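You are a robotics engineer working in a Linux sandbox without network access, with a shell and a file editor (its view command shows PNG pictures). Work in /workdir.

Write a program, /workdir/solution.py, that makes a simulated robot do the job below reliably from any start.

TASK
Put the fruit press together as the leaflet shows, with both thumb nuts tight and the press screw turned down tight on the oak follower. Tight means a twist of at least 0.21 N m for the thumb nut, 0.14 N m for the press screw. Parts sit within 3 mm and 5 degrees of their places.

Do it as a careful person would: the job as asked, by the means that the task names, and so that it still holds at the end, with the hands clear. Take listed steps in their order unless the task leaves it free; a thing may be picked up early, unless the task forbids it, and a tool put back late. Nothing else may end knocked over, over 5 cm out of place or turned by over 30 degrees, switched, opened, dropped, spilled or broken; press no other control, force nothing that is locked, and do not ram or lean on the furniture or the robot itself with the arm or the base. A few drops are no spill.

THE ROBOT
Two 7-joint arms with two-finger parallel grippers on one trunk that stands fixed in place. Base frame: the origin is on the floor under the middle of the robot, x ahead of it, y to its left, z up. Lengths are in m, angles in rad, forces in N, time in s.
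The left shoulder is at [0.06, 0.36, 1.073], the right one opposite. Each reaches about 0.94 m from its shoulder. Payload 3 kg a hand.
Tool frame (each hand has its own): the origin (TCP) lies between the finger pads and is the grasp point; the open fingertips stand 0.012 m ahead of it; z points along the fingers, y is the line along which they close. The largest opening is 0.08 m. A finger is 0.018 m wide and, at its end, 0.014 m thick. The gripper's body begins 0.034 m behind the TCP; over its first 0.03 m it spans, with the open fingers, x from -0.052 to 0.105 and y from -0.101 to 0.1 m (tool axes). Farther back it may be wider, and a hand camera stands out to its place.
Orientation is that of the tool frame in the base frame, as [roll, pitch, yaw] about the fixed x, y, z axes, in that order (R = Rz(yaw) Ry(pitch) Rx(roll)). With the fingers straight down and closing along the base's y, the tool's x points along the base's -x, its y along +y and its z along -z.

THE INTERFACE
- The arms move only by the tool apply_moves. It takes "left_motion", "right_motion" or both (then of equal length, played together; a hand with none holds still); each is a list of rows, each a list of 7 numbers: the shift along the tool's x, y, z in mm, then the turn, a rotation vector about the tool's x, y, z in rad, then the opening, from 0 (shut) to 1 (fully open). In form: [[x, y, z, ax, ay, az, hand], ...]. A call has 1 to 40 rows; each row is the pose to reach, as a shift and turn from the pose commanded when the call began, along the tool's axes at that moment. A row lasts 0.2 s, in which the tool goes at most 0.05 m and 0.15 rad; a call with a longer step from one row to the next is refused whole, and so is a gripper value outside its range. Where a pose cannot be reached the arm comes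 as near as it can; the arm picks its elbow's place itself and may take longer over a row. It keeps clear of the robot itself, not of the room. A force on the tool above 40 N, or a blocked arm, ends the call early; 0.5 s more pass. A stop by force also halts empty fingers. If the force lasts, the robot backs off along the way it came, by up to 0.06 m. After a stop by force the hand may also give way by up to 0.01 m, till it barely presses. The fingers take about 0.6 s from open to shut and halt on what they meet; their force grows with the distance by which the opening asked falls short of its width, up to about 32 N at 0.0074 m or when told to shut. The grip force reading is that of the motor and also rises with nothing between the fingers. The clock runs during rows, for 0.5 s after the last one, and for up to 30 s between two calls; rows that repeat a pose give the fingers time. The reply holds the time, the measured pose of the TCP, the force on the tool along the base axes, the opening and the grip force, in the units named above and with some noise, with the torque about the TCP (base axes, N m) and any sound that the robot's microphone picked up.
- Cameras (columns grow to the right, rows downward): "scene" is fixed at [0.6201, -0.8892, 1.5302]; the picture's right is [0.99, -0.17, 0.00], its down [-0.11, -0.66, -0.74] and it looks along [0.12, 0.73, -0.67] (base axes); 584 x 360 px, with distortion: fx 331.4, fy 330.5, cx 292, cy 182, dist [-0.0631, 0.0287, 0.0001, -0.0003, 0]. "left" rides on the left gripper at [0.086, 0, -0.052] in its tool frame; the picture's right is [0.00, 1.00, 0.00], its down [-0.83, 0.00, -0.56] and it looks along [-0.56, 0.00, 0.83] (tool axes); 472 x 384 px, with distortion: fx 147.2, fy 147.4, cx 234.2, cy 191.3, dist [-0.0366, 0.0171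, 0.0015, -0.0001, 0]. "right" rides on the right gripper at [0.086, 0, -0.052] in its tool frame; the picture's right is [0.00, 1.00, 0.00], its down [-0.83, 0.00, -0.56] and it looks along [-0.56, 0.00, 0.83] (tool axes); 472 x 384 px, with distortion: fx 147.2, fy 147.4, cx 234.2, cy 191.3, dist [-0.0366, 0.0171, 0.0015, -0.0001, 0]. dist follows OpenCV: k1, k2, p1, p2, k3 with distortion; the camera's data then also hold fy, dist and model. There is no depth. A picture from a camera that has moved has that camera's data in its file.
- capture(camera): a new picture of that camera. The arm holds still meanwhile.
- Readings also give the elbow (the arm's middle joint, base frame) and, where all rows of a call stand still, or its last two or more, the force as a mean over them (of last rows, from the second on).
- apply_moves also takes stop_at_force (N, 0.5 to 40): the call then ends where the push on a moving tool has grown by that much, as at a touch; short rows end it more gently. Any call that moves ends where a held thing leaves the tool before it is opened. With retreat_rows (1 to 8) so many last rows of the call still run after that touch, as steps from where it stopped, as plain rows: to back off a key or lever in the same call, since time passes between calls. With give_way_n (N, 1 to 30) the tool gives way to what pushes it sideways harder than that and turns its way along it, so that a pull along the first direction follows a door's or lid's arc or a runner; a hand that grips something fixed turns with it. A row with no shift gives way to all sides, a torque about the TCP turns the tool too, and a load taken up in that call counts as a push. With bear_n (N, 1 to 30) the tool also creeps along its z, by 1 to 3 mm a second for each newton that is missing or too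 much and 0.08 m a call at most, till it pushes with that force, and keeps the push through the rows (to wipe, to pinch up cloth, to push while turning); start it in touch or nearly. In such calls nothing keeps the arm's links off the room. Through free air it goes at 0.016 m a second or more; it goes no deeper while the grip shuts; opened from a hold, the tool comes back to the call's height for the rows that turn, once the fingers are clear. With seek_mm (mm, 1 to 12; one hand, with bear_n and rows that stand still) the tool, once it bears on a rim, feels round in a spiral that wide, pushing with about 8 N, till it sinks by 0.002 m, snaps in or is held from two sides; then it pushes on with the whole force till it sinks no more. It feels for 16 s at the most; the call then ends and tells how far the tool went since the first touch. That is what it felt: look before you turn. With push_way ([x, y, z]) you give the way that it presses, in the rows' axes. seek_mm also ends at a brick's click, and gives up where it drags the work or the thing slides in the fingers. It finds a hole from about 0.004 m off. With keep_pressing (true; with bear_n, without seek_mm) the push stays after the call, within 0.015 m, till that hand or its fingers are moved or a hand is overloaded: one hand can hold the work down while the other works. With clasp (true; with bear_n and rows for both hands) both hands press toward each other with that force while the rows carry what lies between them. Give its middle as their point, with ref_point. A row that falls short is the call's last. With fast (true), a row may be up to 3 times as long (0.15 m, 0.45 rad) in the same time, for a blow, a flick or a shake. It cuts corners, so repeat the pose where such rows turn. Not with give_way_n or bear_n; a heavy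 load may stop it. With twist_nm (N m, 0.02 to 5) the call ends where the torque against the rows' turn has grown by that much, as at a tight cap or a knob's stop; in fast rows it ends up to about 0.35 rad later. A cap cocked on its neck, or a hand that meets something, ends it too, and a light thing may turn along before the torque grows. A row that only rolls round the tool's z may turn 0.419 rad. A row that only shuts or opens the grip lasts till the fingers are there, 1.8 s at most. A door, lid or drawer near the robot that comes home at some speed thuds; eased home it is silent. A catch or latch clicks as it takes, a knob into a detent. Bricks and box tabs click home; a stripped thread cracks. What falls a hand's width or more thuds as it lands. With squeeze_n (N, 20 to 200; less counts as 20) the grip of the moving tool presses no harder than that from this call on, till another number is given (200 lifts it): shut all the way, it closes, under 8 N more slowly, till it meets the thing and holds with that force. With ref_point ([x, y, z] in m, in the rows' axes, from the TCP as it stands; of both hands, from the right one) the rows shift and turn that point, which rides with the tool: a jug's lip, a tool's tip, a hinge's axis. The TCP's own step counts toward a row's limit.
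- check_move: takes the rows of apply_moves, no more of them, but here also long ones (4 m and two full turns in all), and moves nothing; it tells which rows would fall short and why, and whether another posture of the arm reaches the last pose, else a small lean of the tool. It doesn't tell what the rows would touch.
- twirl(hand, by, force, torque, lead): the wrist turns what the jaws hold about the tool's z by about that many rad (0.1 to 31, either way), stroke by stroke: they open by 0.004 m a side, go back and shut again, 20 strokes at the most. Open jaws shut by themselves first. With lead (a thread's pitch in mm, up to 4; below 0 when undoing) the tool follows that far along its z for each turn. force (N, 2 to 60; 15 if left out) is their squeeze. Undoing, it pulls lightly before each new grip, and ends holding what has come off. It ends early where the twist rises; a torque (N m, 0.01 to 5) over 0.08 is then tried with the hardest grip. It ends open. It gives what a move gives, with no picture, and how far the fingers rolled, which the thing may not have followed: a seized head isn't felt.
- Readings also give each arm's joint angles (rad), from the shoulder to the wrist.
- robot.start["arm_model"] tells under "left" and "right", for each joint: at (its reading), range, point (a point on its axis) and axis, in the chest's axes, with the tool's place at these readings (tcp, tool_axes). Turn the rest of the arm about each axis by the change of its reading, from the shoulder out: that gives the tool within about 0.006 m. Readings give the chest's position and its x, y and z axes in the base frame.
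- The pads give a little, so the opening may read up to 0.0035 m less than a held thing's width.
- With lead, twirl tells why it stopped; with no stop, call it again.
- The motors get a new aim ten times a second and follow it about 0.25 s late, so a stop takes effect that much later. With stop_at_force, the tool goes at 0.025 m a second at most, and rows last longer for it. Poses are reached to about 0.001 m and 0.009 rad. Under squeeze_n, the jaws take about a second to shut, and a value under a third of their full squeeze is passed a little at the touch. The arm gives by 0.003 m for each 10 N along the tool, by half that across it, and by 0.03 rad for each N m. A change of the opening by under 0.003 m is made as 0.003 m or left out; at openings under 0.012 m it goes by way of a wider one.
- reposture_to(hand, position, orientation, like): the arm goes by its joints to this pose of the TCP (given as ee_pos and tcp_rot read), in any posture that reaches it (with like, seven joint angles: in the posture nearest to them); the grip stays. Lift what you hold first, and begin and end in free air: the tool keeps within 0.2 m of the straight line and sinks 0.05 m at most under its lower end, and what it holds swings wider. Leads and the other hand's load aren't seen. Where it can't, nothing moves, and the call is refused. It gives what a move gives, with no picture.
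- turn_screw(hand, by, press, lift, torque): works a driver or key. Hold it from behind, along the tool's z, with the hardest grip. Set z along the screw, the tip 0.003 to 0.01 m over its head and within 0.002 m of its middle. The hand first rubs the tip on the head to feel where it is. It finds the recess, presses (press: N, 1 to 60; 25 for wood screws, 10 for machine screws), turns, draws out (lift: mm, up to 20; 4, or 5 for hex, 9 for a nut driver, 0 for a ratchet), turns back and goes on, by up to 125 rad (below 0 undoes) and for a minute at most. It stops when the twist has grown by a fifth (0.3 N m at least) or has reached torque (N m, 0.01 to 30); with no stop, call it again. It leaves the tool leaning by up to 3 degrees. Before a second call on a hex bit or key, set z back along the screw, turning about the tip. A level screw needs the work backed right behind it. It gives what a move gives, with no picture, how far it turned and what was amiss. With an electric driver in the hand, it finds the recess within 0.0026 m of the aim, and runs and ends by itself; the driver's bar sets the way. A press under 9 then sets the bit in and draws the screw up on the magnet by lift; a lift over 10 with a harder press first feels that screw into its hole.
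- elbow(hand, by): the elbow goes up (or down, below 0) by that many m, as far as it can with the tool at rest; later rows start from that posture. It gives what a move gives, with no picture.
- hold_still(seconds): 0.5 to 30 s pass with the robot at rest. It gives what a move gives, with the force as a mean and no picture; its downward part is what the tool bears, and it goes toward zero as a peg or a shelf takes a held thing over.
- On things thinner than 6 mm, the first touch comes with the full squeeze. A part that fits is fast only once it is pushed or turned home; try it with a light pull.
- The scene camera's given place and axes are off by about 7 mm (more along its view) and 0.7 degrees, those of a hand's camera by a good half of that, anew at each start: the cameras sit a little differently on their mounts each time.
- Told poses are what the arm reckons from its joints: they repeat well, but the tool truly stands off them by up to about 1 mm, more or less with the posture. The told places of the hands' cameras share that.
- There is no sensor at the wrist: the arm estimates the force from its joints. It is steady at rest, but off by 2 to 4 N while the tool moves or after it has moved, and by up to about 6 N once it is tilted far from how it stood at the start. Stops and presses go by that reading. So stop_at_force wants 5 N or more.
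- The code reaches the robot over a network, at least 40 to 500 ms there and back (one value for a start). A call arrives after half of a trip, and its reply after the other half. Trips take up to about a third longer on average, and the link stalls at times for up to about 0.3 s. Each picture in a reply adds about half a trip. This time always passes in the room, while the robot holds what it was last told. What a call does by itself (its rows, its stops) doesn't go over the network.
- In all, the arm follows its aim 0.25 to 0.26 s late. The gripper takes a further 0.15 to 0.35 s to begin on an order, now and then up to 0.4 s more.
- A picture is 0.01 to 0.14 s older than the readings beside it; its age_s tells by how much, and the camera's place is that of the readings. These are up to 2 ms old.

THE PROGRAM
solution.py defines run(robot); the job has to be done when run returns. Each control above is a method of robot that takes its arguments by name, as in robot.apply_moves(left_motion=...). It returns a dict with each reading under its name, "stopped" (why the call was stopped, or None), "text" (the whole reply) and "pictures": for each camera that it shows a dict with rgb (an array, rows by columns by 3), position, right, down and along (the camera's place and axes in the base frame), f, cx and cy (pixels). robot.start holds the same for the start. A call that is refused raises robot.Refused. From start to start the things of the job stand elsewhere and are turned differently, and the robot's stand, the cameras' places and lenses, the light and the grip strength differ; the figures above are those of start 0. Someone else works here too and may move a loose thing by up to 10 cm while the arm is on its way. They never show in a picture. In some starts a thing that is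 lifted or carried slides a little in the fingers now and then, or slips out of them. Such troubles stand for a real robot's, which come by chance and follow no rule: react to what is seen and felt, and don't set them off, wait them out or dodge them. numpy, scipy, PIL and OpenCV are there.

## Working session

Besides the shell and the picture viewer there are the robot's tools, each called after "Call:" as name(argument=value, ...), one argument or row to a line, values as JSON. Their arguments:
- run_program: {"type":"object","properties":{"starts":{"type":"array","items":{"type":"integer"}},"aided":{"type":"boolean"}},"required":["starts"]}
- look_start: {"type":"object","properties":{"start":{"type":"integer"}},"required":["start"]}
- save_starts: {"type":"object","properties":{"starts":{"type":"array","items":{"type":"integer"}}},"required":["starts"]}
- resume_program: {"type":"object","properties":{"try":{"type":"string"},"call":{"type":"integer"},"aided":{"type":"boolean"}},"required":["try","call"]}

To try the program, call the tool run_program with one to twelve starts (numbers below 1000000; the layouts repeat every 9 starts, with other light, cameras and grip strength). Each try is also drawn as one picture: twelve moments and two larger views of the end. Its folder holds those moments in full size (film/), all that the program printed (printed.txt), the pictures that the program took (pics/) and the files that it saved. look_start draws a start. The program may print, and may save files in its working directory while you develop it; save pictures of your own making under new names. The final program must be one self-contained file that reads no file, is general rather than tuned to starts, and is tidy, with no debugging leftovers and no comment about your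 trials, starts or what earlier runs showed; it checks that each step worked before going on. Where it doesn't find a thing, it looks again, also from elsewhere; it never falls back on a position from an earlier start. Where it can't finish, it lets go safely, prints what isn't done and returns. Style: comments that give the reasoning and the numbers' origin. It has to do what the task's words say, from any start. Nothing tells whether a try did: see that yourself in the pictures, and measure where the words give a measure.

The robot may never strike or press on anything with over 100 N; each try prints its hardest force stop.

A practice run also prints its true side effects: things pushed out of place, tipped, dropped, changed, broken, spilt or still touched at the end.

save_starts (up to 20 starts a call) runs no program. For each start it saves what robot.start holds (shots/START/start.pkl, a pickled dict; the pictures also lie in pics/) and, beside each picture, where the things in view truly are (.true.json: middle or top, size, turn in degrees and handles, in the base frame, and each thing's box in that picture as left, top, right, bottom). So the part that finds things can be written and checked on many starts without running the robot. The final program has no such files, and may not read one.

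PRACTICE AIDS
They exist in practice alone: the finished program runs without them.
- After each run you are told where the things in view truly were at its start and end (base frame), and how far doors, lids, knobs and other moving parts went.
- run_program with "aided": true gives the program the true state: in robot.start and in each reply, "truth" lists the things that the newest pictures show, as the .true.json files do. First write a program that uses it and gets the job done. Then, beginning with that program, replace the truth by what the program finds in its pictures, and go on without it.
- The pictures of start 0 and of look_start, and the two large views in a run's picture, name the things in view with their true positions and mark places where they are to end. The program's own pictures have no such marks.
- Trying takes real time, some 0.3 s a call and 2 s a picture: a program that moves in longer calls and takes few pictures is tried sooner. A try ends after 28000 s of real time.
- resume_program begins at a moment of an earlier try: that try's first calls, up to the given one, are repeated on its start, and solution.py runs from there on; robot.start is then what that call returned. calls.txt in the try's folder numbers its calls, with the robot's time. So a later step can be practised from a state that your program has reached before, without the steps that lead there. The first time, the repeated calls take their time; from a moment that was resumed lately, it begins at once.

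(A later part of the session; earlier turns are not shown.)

View /workdir/tmp/a.png

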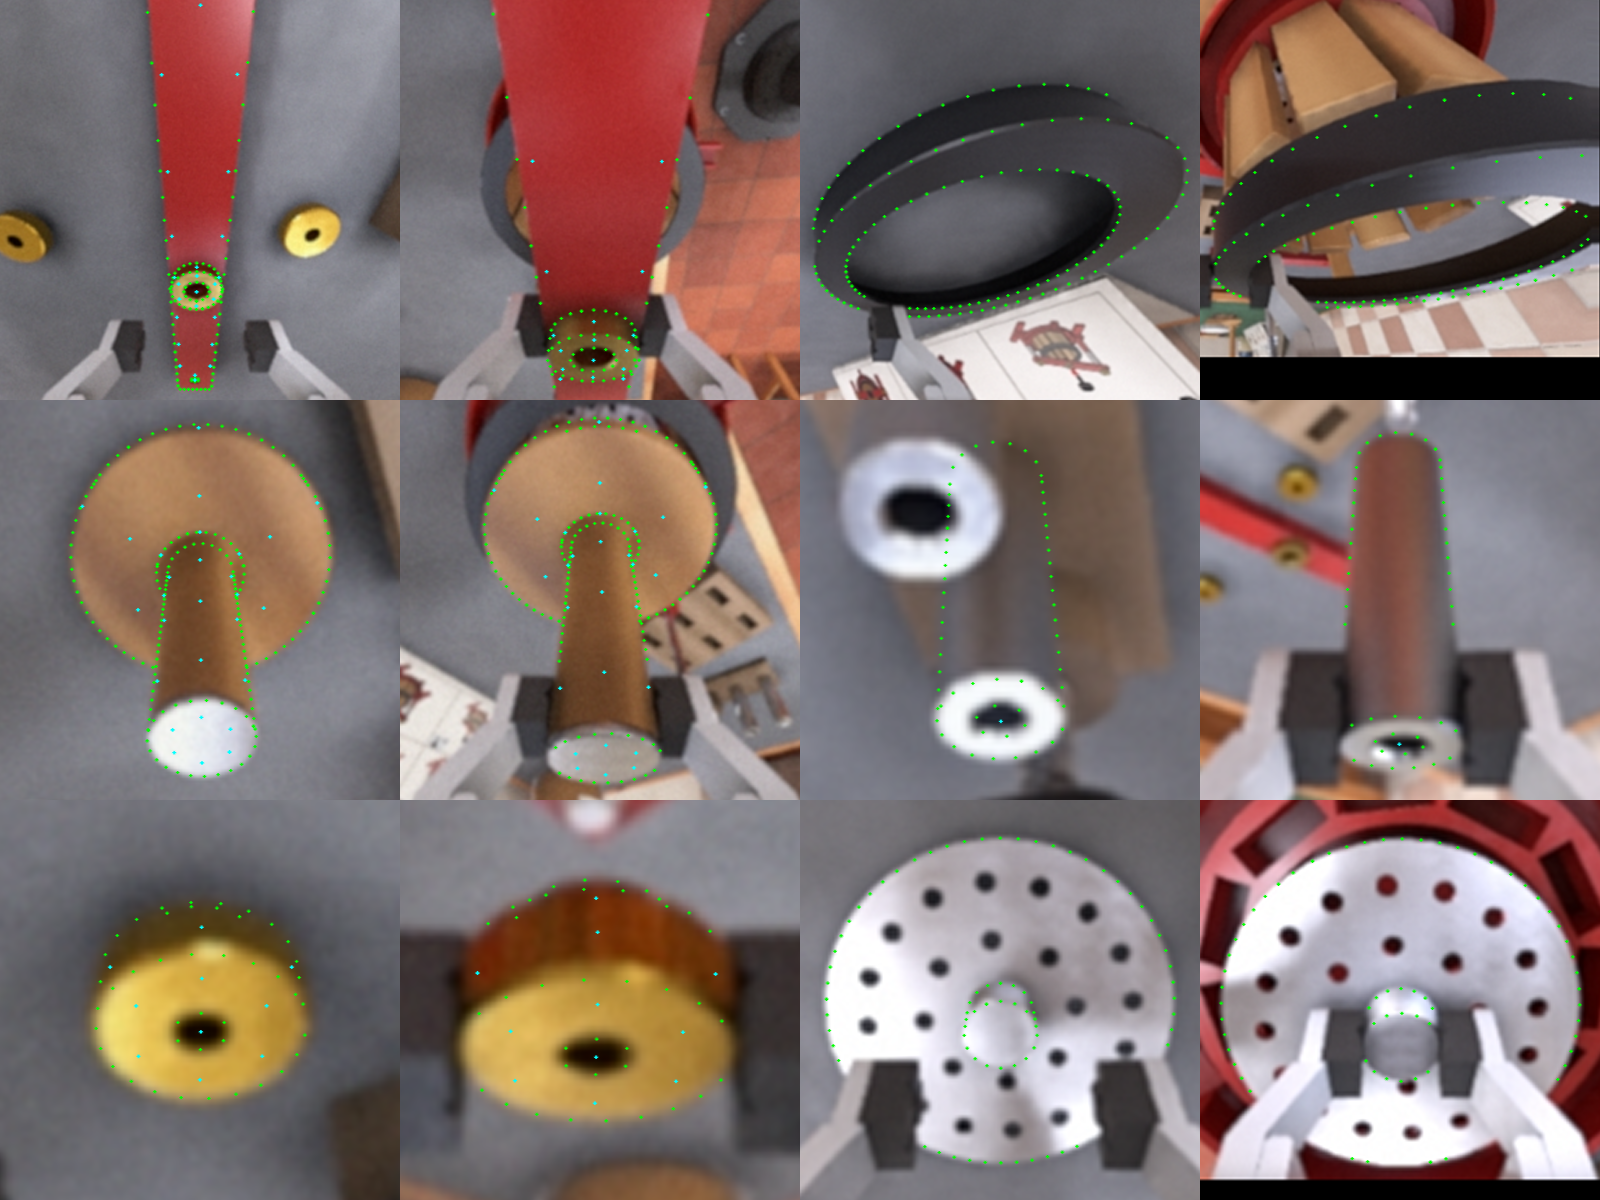

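```bash
cd /workdir && wc -l src/*.py && cat src/a_geometry.py src/b_parts.py
```

```text
  269 src/a_geometry.py
  158 src/b_parts.py
  241 src/c_vision.py
  170 src/d_arm.py
  195 src/e_bench.py
  426 src/f_job.py
 1459 total
"""Puts the fruit press together with two arms and their hand cameras.

Every part has a small solid model. The models serve to find the parts in the pictures, to measure
how a part sits in the fingers, and to choose grips that reach and touch nothing else.
Lengths are in m, angles in rad, forces in N. A pose is a 4 x 4 matrix.
"""
from dataclasses import dataclass
from functools import partial
from itertools import islice

import cv2
import numpy as np
from scipy.spatial import cKDTree
from scipy.spatial.transform import Rotation
from scipy.stats import siegelslopes

# ----------------------------------------------------------------------------------------------
# Poses and solids
# ----------------------------------------------------------------------------------------------

UP = np.array([0.0, 0.0, 1.0])
TURN = 2 * np.pi
SIDES = 24  # a 24-gon stays within 1 % of its circle
RED, OAK, WALNUT, BRASS, PALE, BLACK, GREY, HOLE, MIRROR = range(9)


def frame(place=(0, 0, 0), yaw=0.0, turn=None):
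    """The pose at a place, turned about the upright by yaw or by a rotation vector."""
    pose = np.eye(4)
    pose[:3, :3] = Rotation.from_rotvec((0, 0, yaw) if turn is None else turn).as_matrix()
    pose[:3, 3] = place
    return pose


def inverse(pose):
    return np.linalg.inv(pose)


def carry(pose, points):
    return np.asarray(points) @ pose[:3, :3].T + pose[:3, 3]


def shifted(pose, shift):
    return frame(shift) @ pose


def heading(angle):
    angle = np.asarray(angle, float)
    return np.stack([np.cos(angle), np.sin(angle), 0 * angle], -1)


def bearing(vector):
    return np.arctan2(vector[1], vector[0])


def length(vectors):
    return np.linalg.norm(vectors, axis=-1)


def unit(vectors):
    return vectors / np.maximum(length(vectors), 1e-12)[..., None]


def circle(radius, at=(0, 0), count=SIDES, phase=0.0):
    return radius * heading(phase + TURN * np.arange(count) / count) + [*at, 0]


def rectangle(size, at=(0, 0), yaw=0.0):
    corners = np.array([[1, 1, 0], [-1, 1, 0], [-1, -1, 0], [1, -1, 0]]) * [*size, 0] / 2
    return carry(frame([*at, 0], yaw), corners)


def along(start, end, spacing):
    """Evenly spaced points of a line, without its ends."""
    count = max(1, int(length(end - start) / spacing))
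    return start + (np.arange(count)[:, None] + 0.5) / count * (end - start)


class Shape:
    """A solid made of upright prisms, with the edges and colours by which it is recognised."""

    EDGE_SPACING = 0.004  # about 4 pixels in a close view
    SKIN_SPACING = 0.008  # as thick as the thinnest obstacle, a tie rod

    def __init__(self, bevel=0.0):
        self.bevel = bevel  # the radius to which its outer edges are rounded
        self.hulls = np.zeros((0, SIDES + 2, 4))  # per prism its planes: inside, n . p + d < 0
        self.balls = np.zeros((0, 4))  # per prism a sphere round it
        self.skin = np.zeros((0, 3))
        self.edges = np.zeros((0, 16))  # point, tangent, the two faces' normals and widths, darkness, bevel
        self.barrels = []  # round sides, whose outline depends on the viewer
        self.spots = np.zeros((0, 4))  # point, colour

    def block(self, outline, low, high):
        """A convex prism that blocks the view and the hand but is not looked for."""
        ahead = np.roll(outline, -1, 0)
        normals = np.cross(unit(ahead - outline), UP)
        planes = np.vstack([np.c_[normals, -(normals * outline).sum(1)], [0, 0, -1, low], [0, 0, 1, -high]])
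        self.hulls = np.concatenate([self.hulls, [np.resize(planes, (SIDES + 2, 4))]])
        middle = outline.mean(0)
        radius = np.hypot(length(outline - middle).max(), (high - low) / 2)
        self.balls = np.vstack([self.balls, [*middle[:2], (low + high) / 2, radius]])
        rim = np.vstack([outline] + [along(a, b, self.SKIN_SPACING) for a, b in zip(outline, ahead)])
        rings = int(length(rim - middle).min() / self.SKIN_SPACING) + 1
        lid = np.vstack([middle + (rim - middle) * k / rings for k in range(rings)])
        levels = np.linspace(low, high, int((high - low) / self.SKIN_SPACING) + 2)
        skin = np.vstack([rim + z * UP for z in levels] + [lid + low * UP, lid + high * UP])
        _, kept = np.unique(np.round(skin / (0.6 * self.SKIN_SPACING)), axis=0, return_index=True)
        self.skin = np.vstack([self.skin, skin[kept]])
        return self

    def ring_block(self, inner, outer, low, high):
        count = 16
        inside, outside = circle(inner, count=count), circle(outer, count=count)
        for k in range(count):
            self.block(np.array([inside[k - 1], outside[k - 1], outside[k], inside[k]]), low, high)
        return self

    def add_edge(self, points, tangent, first, second, widths, dark=False):
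        rows = np.zeros((len(points), 16))
        rows[:, :3], rows[:, 3:6], rows[:, 6:9], rows[:, 9:12] = points, tangent, first, second
        rows[:, 12:] = *widths, dark, 0 if dark else self.bevel
        self.edges = np.vstack([self.edges, rows])

    def add_spots(self, points, colour):
        if colour != MIRROR:
            self.spots = np.vstack([self.spots, np.c_[points, np.full(len(points), colour)]])

    def rim(self, radius, z, at=(0, 0), facing=1, side=1, widths=(1, 1), dark=False):
        """A round edge between a level face (facing up or down) and a wall (side: out or in)."""
        normals = circle(1, count=int(np.clip(TURN * radius / self.EDGE_SPACING, 16 - 10 * dark, 64)))
        self.add_edge(radius * normals + [*at, z], np.cross(UP, normals), facing * UP, side * normals, widths, dark)
        return self

    def border(self, outline, z, facing=1, side=1, widths=(1, 1), dark=False):
        for start, end in zip(outline, np.roll(outline, -1, 0)):
            tangent = unit(end - start)
            spacing = np.clip(self.EDGE_SPACING, *(length(end - start) / np.array([24, 6.1])))
            self.add_edge(along(start, end, spacing) + z * UP, tangent, facing * UP,
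                          side * np.cross(tangent, UP), widths, dark)
        return self

    def prism(self, outline, low, high, colour):
        self.block(outline, low, high)
        sides = np.roll(outline, -1, 0) - outline
        normals, widths = np.cross(unit(sides), UP), length(sides)
        for z, facing in (low, -1), (high, 1):
            self.border(outline, z, facing, widths=(widths.min(), high - low))
            inset = 0.8 * outline + 0.2 * outline.mean(0) + z * UP
            self.add_spots(np.vstack([along(a, b, 0.03) for a, b in zip(inset, np.roll(inset, -1, 0))]), colour)
        for k, corner in enumerate(outline):
            self.add_edge(along(corner + low * UP, corner + high * UP, 2 * self.EDGE_SPACING), UP,
                          normals[k - 1], normals[k], (widths[k - 1], widths[k]))
            middle = corner + sides[k] / 2
            self.add_spots(along(middle + low * UP, middle + high * UP, 0.03), colour)
        return self

    def drum(self, radius, low, high, colour, at=(0, 0), bore=0.0, ends=None):
        """A cylinder, whose ends may have another colour. Its bore is only a dark mark."""
        self.block(circle(radius, at), low, high).barrels.append((*at, low, high, radius))
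        for z, facing in (low, -1), (high, 1):
            self.rim(radius, z, at, facing, widths=(radius - bore, high - low))
            self.add_spots(circle(0.6 * radius + 0.4 * bore, at, 6) + z * UP, colour if ends is None else ends)
            if bore:
                self.hole(bore, z, at, facing)
        for point in circle(radius, at, 6):
            self.add_spots(along(point + low * UP, point + high * UP, 0.03), colour)
        return self

    def hole(self, radius, z, at=(0, 0), facing=1):
        self.add_spots([[*at, z]], HOLE)
        return self.rim(radius, z, at, facing, side=-1, dark=True)

    def slot(self, outline, z):
        self.add_spots([outline.mean(0) + z * UP], HOLE)
        return self.border(outline, z, side=-1, dark=True)

    def join(self, other, pose):
        """Adds another shape that stands upright on this one."""
        pose = frame(pose[:3, 3], bearing(pose[:3, 0]))
        self.hulls = np.concatenate([self.hulls, other.hulls @ inverse(pose)])
        self.balls = np.vstack([self.balls, np.c_[carry(pose, other.balls[:, :3]), other.balls[:, 3]]])
        self.skin = np.vstack([self.skin, carry(pose, other.skin)])
        self.spots = np.vstack([self.spots, np.c_[carry(pose, other.spots[:, :3]), other.spots[:, 3]]])
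        ways = (other.edges[:, 3:12].reshape(-1, 3) @ pose[:3, :3].T).reshape(-1, 9)
        self.edges = np.vstack([self.edges, np.c_[carry(pose, other.edges[:, :3]), ways, other.edges[:, 12:]]])
        for x, y, low, high, radius in other.barrels:
            x, y, z = carry(pose, (x, y, 0))
            self.barrels.append((x, y, z + low, z + high, radius))
        return self

    def outline(self, eye, focal):
        """The edges that face an eye: points, tangents and, at holes, the way to the dark side."""
        points, tangents, first, second = np.split(self.edges[:, :12], 4, axis=1)
        sight = unit(eye - points)
        facing = np.c_[(first * sight).sum(1), (second * sight).sum(1)]
        pixels = facing * self.edges[:, 12:14] * (focal / length(eye - points))[:, None]
        # A crease within 3 pixels of the next edge cannot be told from it.
        kept = (facing.max(1) > 0) & ((facing.min(1) <= 0) | (pixels.min(1) > 3))
        # A rounded edge shows at the middle of its rounding, or where the line of sight grazes it.
        outward, grazed = first + second, np.cross(tangents, sight)
        grazed *= np.sign((grazed * outward).sum(1))[:, None]
        shown = unit(np.where(facing.min(1)[:, None] > 0, outward, grazed))
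        points = points + self.edges[:, 15:] * (shown - outward / (1 + (first * second).sum(1))[:, None])
        rows = [np.c_[points, tangents, second * self.edges[:, 14:15]][kept]]
        for x, y, low, high, radius in self.barrels:
            toward = eye[:2] - (x, y)
            if length(toward) > 1.5 * radius:
                for normal in heading(bearing(toward) + np.arccos(radius / length(toward)) * np.array([1, -1])):
                    foot = radius * normal + (x, y, 0)
                    line = along(foot + low * UP, foot + high * UP, self.EDGE_SPACING)
                    rows.append(np.c_[line, np.tile([*UP, 0, 0, 0], (len(line), 1))])
        return np.vstack(rows)

    def hides(self, points, eye, margin):
        """Which points the shape, grown by a margin, hides from the eye."""
        sight = eye - points
        offsets = self.balls[None, :, :3] - points[:, None]
        nearest = np.clip(np.einsum('pbk,pk->pb', offsets, sight) / (sight ** 2).sum(1)[:, None], 0, 1)
        rays, prisms = np.nonzero(length(offsets - nearest[..., None] * sight[:, None]) < self.balls[:, 3] + 0.002)
        planes = self.hulls[prisms]
        outside = np.einsum('nsk,nk->ns', planes[..., :3], points[rays]) + planes[..., 3] - margin
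        rate = np.einsum('nsk,nk->ns', planes[..., :3], sight[rays])
        crossing = -outside / np.where(rate == 0, 1e-12, rate)
        enters = np.where(rate < 0, crossing, 0).max(1, initial=0)
        leaves = np.where(rate >= 0, crossing, 1).min(1, initial=1)
        return np.isin(np.arange(len(points)), rays[enters < leaves])

    def gap(self, points, enough):
        """The least distance of some points from the shape; distances above 'enough' are not told."""
        near = ((points[:, None] - self.balls[None, :, :3]) ** 2).sum(-1) < (self.balls[:, 3] + enough) ** 2
        for prism in np.flatnonzero(near.any(0)):
            planes = self.hulls[prism]
            enough = min(enough, (points[near[:, prism]] @ planes[:, :3].T + planes[:, 3]).max(1).min())
        return enough


class Thing:
    """A shape at a pose, with the things that ride on it."""

    def __init__(self, name, shape, pose):
        self.name, self.shape, self.pose = name, shape, pose
        self.riders = []
        self.original = self  # a thing that is tried at other poses must not hide itself

    @property
    def place(self):
        return self.pose[:3, 3]

    @property
    def skin(self):
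        return carry(self.pose, self.shape.skin)

    def at(self, pose):
        twin = Thing(self.name, self.shape, pose)
        twin.original = self.original
        return twin

    def move_to(self, pose):
        for rider in self.riders:
            rider.move_to(pose @ inverse(self.pose) @ rider.pose)
        self.pose = pose

    def laden(self):
        """The thing and its riders as one solid."""
        shape = Shape()
        for member in [self, *self.riders]:
            shape.join(member.shape, inverse(self.pose) @ member.pose)
        return Thing(self.name, shape, self.pose)


# ----------------------------------------------------------------------------------------------
# The parts. Sizes were measured on the parts; z = 0 is the face on which a part stands.
# ----------------------------------------------------------------------------------------------

STAVES = 11
STAVE_SIZE, STAVE_HEIGHT = (0.012, 0.032), 0.105
SOCKET_RADIUS, SOCKET_TOP, WELL_FLOOR, WELL_RADIUS = 0.0658, 0.0484, 0.030, 0.056
ROD_SPAN, POST_TOP, ROD_TOP = 0.125, 0.100, 0.2055
DISC_HEIGHT, HOOP_HEIGHT, FOLLOWER_HEIGHT, SLEEVE_HEIGHT = 0.017, 0.021, 0.1175, 0.072
BAR_HEIGHT, BOSS_TOP, NUT_HEIGHT, SCREW_HEIGHT = 0.0178, 0.0257, 0.0157, 0.1004
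RACK_SLOTS = [(x, y) for x in (-0.052, 0, 0.052) for y in (-0.031, 0.031)]
RACK_FLOOR, RACK_TOP, STAND_TOP = 0.008, 0.0262, 0.012
STAND_PEGS, STAND_SCREW = (-0.052, -0.008), 0.04


def base_shape():
    """The axis of the basket is z, and x points away from the spout, at the first socket."""
    shape = Shape().ring_block(WELL_RADIUS, 0.079, 0.02, SOCKET_TOP).ring_block(0.099, 0.1026, 0.02, 0.0493)
    shape.block(circle(0.1), 0.02, WELL_FLOOR).rim(0.1026, 0.0493)
    shape.add_spots(np.vstack([circle(0.03, count=4), circle(0.09, count=12)]) + WELL_FLOOR * UP, RED)
    for angle in TURN * np.arange(STAVES) / STAVES:
        shape.slot(rectangle(STAVE_SIZE, SOCKET_RADIUS * heading(angle)[:2], angle), SOCKET_TOP)
    shape.block(rectangle((0.04, 0.024), (-0.113, 0)), 0.027, 0.04)
    shape.add_spots([[-0.112, 0, 0.032], [-0.125, 0, 0.032]], RED)
    for y in -ROD_SPAN, ROD_SPAN:
        shape.prism(rectangle((0.168, 0.026), (0, 1.008 * y)), 0, 0.012, RED)
        shape.block(rectangle((0.03, 0.0456), (0, 0.974 * y)), 0, 0.027)
        shape.drum(0.011, 0.027, POST_TOP, RED, (0, y))
        shape.block(circle(0.004, (0, y)), POST_TOP, ROD_TOP).barrels.append((0, y, POST_TOP, ROD_TOP, 0.004))
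    return shape


def disc_shape():
    shape = Shape().drum(0.0544, 0, 0.003, MIRROR, ends=PALE).drum(0.0105, 0.003, DISC_HEIGHT, MIRROR)
    shape.add_spots(circle(0.05, count=12) + 0.003 * UP, PALE)
    return shape


def hoop_shape():
    """A wall that goes round the staves, and on top a flange that rests on them."""
    shape = Shape().ring_block(0.0745, 0.0775, 0, HOOP_HEIGHT).ring_block(0.0607, 0.077, 0.018, HOOP_HEIGHT)
    shape.rim(0.0772, 0, facing=-1).rim(0.0772, HOOP_HEIGHT, widths=(0.016, HOOP_HEIGHT))
    shape.rim(0.0607, HOOP_HEIGHT, side=-1).barrels.append((0, 0, 0, HOOP_HEIGHT, 0.0772))
    shape.add_spots(circle(0.069, count=12) + HOOP_HEIGHT * UP, BLACK)
    return shape


def bar_shape():
    shape = Shape().prism(rectangle((0.2855, 0.034)), 0, BAR_HEIGHT, RED)
    shape.drum(0.015, BAR_HEIGHT, BOSS_TOP, BRASS, bore=0.0072)
    for x in -ROD_SPAN, ROD_SPAN:
        shape.hole(0.0045, BAR_HEIGHT, (x, 0))
        shape.add_spots([[x * share, 0, BAR_HEIGHT] for share in (0.3, 0.55)], RED)
    return shape


def screw_shape():
    """The knob is a hexagon with cut corners; two of its flats face along y."""
    knob = np.vstack([carry(frame(yaw=TURN * (k + 0.5) / 6), [[0.025, -0.01, 0], [0.025, 0.01, 0]]) for k in range(6)])
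    return Shape().drum(0.006, 0, 0.085, MIRROR).prism(knob, 0.085, 0.098, BLACK)


def rack_shape():
    shape = Shape().prism(rectangle((0.1475, 0.119)), 0, RACK_TOP, WALNUT)
    for slot in RACK_SLOTS:
        shape.slot(rectangle((0.014, 0.034), slot), RACK_TOP)
    return shape


def stand_shape():
    shape = Shape().prism(rectangle((0.14, 0.07)), 0, STAND_TOP, WALNUT)
    return shape.drum(0.02, STAND_TOP, 0.038, WALNUT, (STAND_SCREW, 0))


BASE, DISC, HOOP, BAR = base_shape(), disc_shape(), hoop_shape(), bar_shape()
SCREW, RACK, STAND = screw_shape(), rack_shape(), stand_shape()
STAVE = Shape(bevel=0.0024).prism(rectangle(STAVE_SIZE), 0, STAVE_HEIGHT, OAK)
FOLLOWER = Shape().drum(0.0575, 0, 0.015, OAK).drum(0.0147, 0.015, FOLLOWER_HEIGHT, OAK, ends=PALE)
SLEEVE = Shape().drum(0.0108, 0, SLEEVE_HEIGHT, MIRROR, bore=0.0048, ends=PALE)
NUT = Shape().drum(0.009, 0, 0.005, BRASS).drum(0.0145, 0.005, NUT_HEIGHT, BRASS, bore=0.004)


def finger_shape(opening):
    """Both fingers in the tool frame, for an opening in m; they widen toward the palm."""
    shape = Shape()
    for side in -1, 1:
        shape.block(rectangle((0.018, 0.014), (0, side * (opening / 2 + 0.007))), -0.012, 0.012)
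        shape.block(rectangle((0.02, 0.017), (0, side * (opening / 2 + 0.013))), -0.024, -0.012)
        shape.block(rectangle((0.02, 0.016), (0, side * (opening / 2 + 0.019))), -0.034, -0.024)
    return shape


def body_shape():
    """The gripper's body, the block on its back, the camera on its arm, and the wrist, in the tool frame."""
    shape = Shape().block(rectangle((0.046, 0.204)), -0.05, -0.034).block(rectangle((0.06, 0.204)), -0.115, -0.05)
    shape.block(rectangle((0.025, 0.036), (-0.0405, 0)), -0.087, -0.045)
    shape.block(rectangle((0.036, 0.03), (0.09, 0)), -0.088, -0.049)
    shape.block(rectangle((0.05, 0.03), (0.05, 0)), -0.11, -0.08)
    return shape.block(circle(0.047), -0.29, -0.1).block(rectangle((0.05, 0.18)), -0.155, -0.11)


BODY = body_shape()
# The forearm's end, round the axis of the sixth joint; it bulges toward the robot's middle.
KNUCKLES = {side: Shape().block(circle(0.052), *ends).block(rectangle((0.1, 0.088), (0, -0.044)), -0.052, 0.052)
            for side, ends in (('left', (-0.13, 0.055)), ('right', (-0.055, 0.13)))}
FINGERS_DOWN = np.diag([-1.0, 1, -1, 1])
ANY_YAW = tuple(TURN * np.arange(24) / 24)


@dataclass(frozen=True)
class Kind:
    """How a kind of part is taken and put in."""

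    shape: Shape
    width: float  # between the pads
    opening: float  # of the fingers on their way to it and from it
    floor: float  # height of the fingertips on the part
    yaws: tuple  # of the hand on the part
    seats: list  # its places on the base
    entry: float  # height over its seat at which it first meets the other parts
    mouth: float  # the same for the narrow way in
    guided: float  # the same for where it can be let go
    last: float = 0.0  # the same for where its thread begins, or the fingers come down on the staves
    offsets: tuple = (0.0,)  # of the grip from the part's axis
    leans: tuple = tuple(np.arange(0, 0.91, 0.075))
    lead: float = 0.0  # of its thread, in mm
    torque: float = 0.0  # in N m: half as much again as the task asks, since the wrist only estimates it


def on_rods(height):
    return [frame((0, y, height)) for y in (ROD_SPAN, -ROD_SPAN)]


# The parts stack: staves and disc stand at the floor's level, the bar lies on the sleeves.
STAVE_TOP, BAR_LEVEL = WELL_FLOOR + STAVE_HEIGHT, POST_TOP + SLEEVE_HEIGHT
FOLLOWER_LEVEL = WELL_FLOOR + DISC_HEIGHT + 0.0005
SOCKETS = [frame(SOCKET_RADIUS * heading(angle) + WELL_FLOOR * UP, angle) for angle in TURN * np.arange(STAVES) / STAVES]
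KINDS = {
    'drain disc': Kind(DISC, 0.021, 0.04, 0.0045, ANY_YAW, [frame(WELL_FLOOR * UP)], 0.0185, 0.0185, 0.005),
    'stave': Kind(STAVE, 0.012, 0.024, 0.084, (TURN / 4, -TURN / 4), SOCKETS, STAVE_HEIGHT, 0.0185, 0.012),
    'hoop': Kind(HOOP, 0.017, 0.034, 0.011, ANY_YAW, [frame((STAVE_TOP - 0.018) * UP)], 0.018, 0.018, 0.0135, 0.008,
                 offsets=(0.069, -0.069)),
    'follower': Kind(FOLLOWER, 0.03, 0.05, 0.094, ANY_YAW, [frame(FOLLOWER_LEVEL * UP)], 0.091, 0.091, 0.03),
    'sleeve': Kind(SLEEVE, 0.022, 0.036, 0.056, ANY_YAW, on_rods(POST_TOP), 0.1055, 0.1055, 0.07, 0.013),
    'crossbar': Kind(BAR, 0.034, 0.05, 0.002, (0, TURN / 2), [frame(BAR_LEVEL * UP, TURN / 4)], 0.0335, 0.0335, 0.006),
    'thumb nut': Kind(NUT, 0.029, 0.045, 0.003, ANY_YAW, on_rods(BAR_LEVEL + BAR_HEIGHT), 0.0157, 0.0157, 0.011, 0.006,
                      lead=1.25, torque=0.31),
    'press screw': Kind(SCREW, 0.0505, 0.068, 0.08, ANY_YAW[::4], [frame((FOLLOWER_LEVEL + FOLLOWER_HEIGHT) * UP)],
                        0.033, 0.033, 0.022, 0.013, leans=(0,), lead=3, torque=0.22),
}


def grip_on(kind, yaw, lean, offset):
    """The tool's pose on a part. The pads' middle, 6 mm behind their ends, lies on the part's axis."""
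    height = kind.floor + 0.006 * np.cos(lean) + 0.009 * abs(np.sin(lean))
    return frame(yaw=yaw) @ frame((0, offset, height), turn=(0, -lean, 0)) @ FINGERS_DOWN @ frame((0, 0, -0.006))
```

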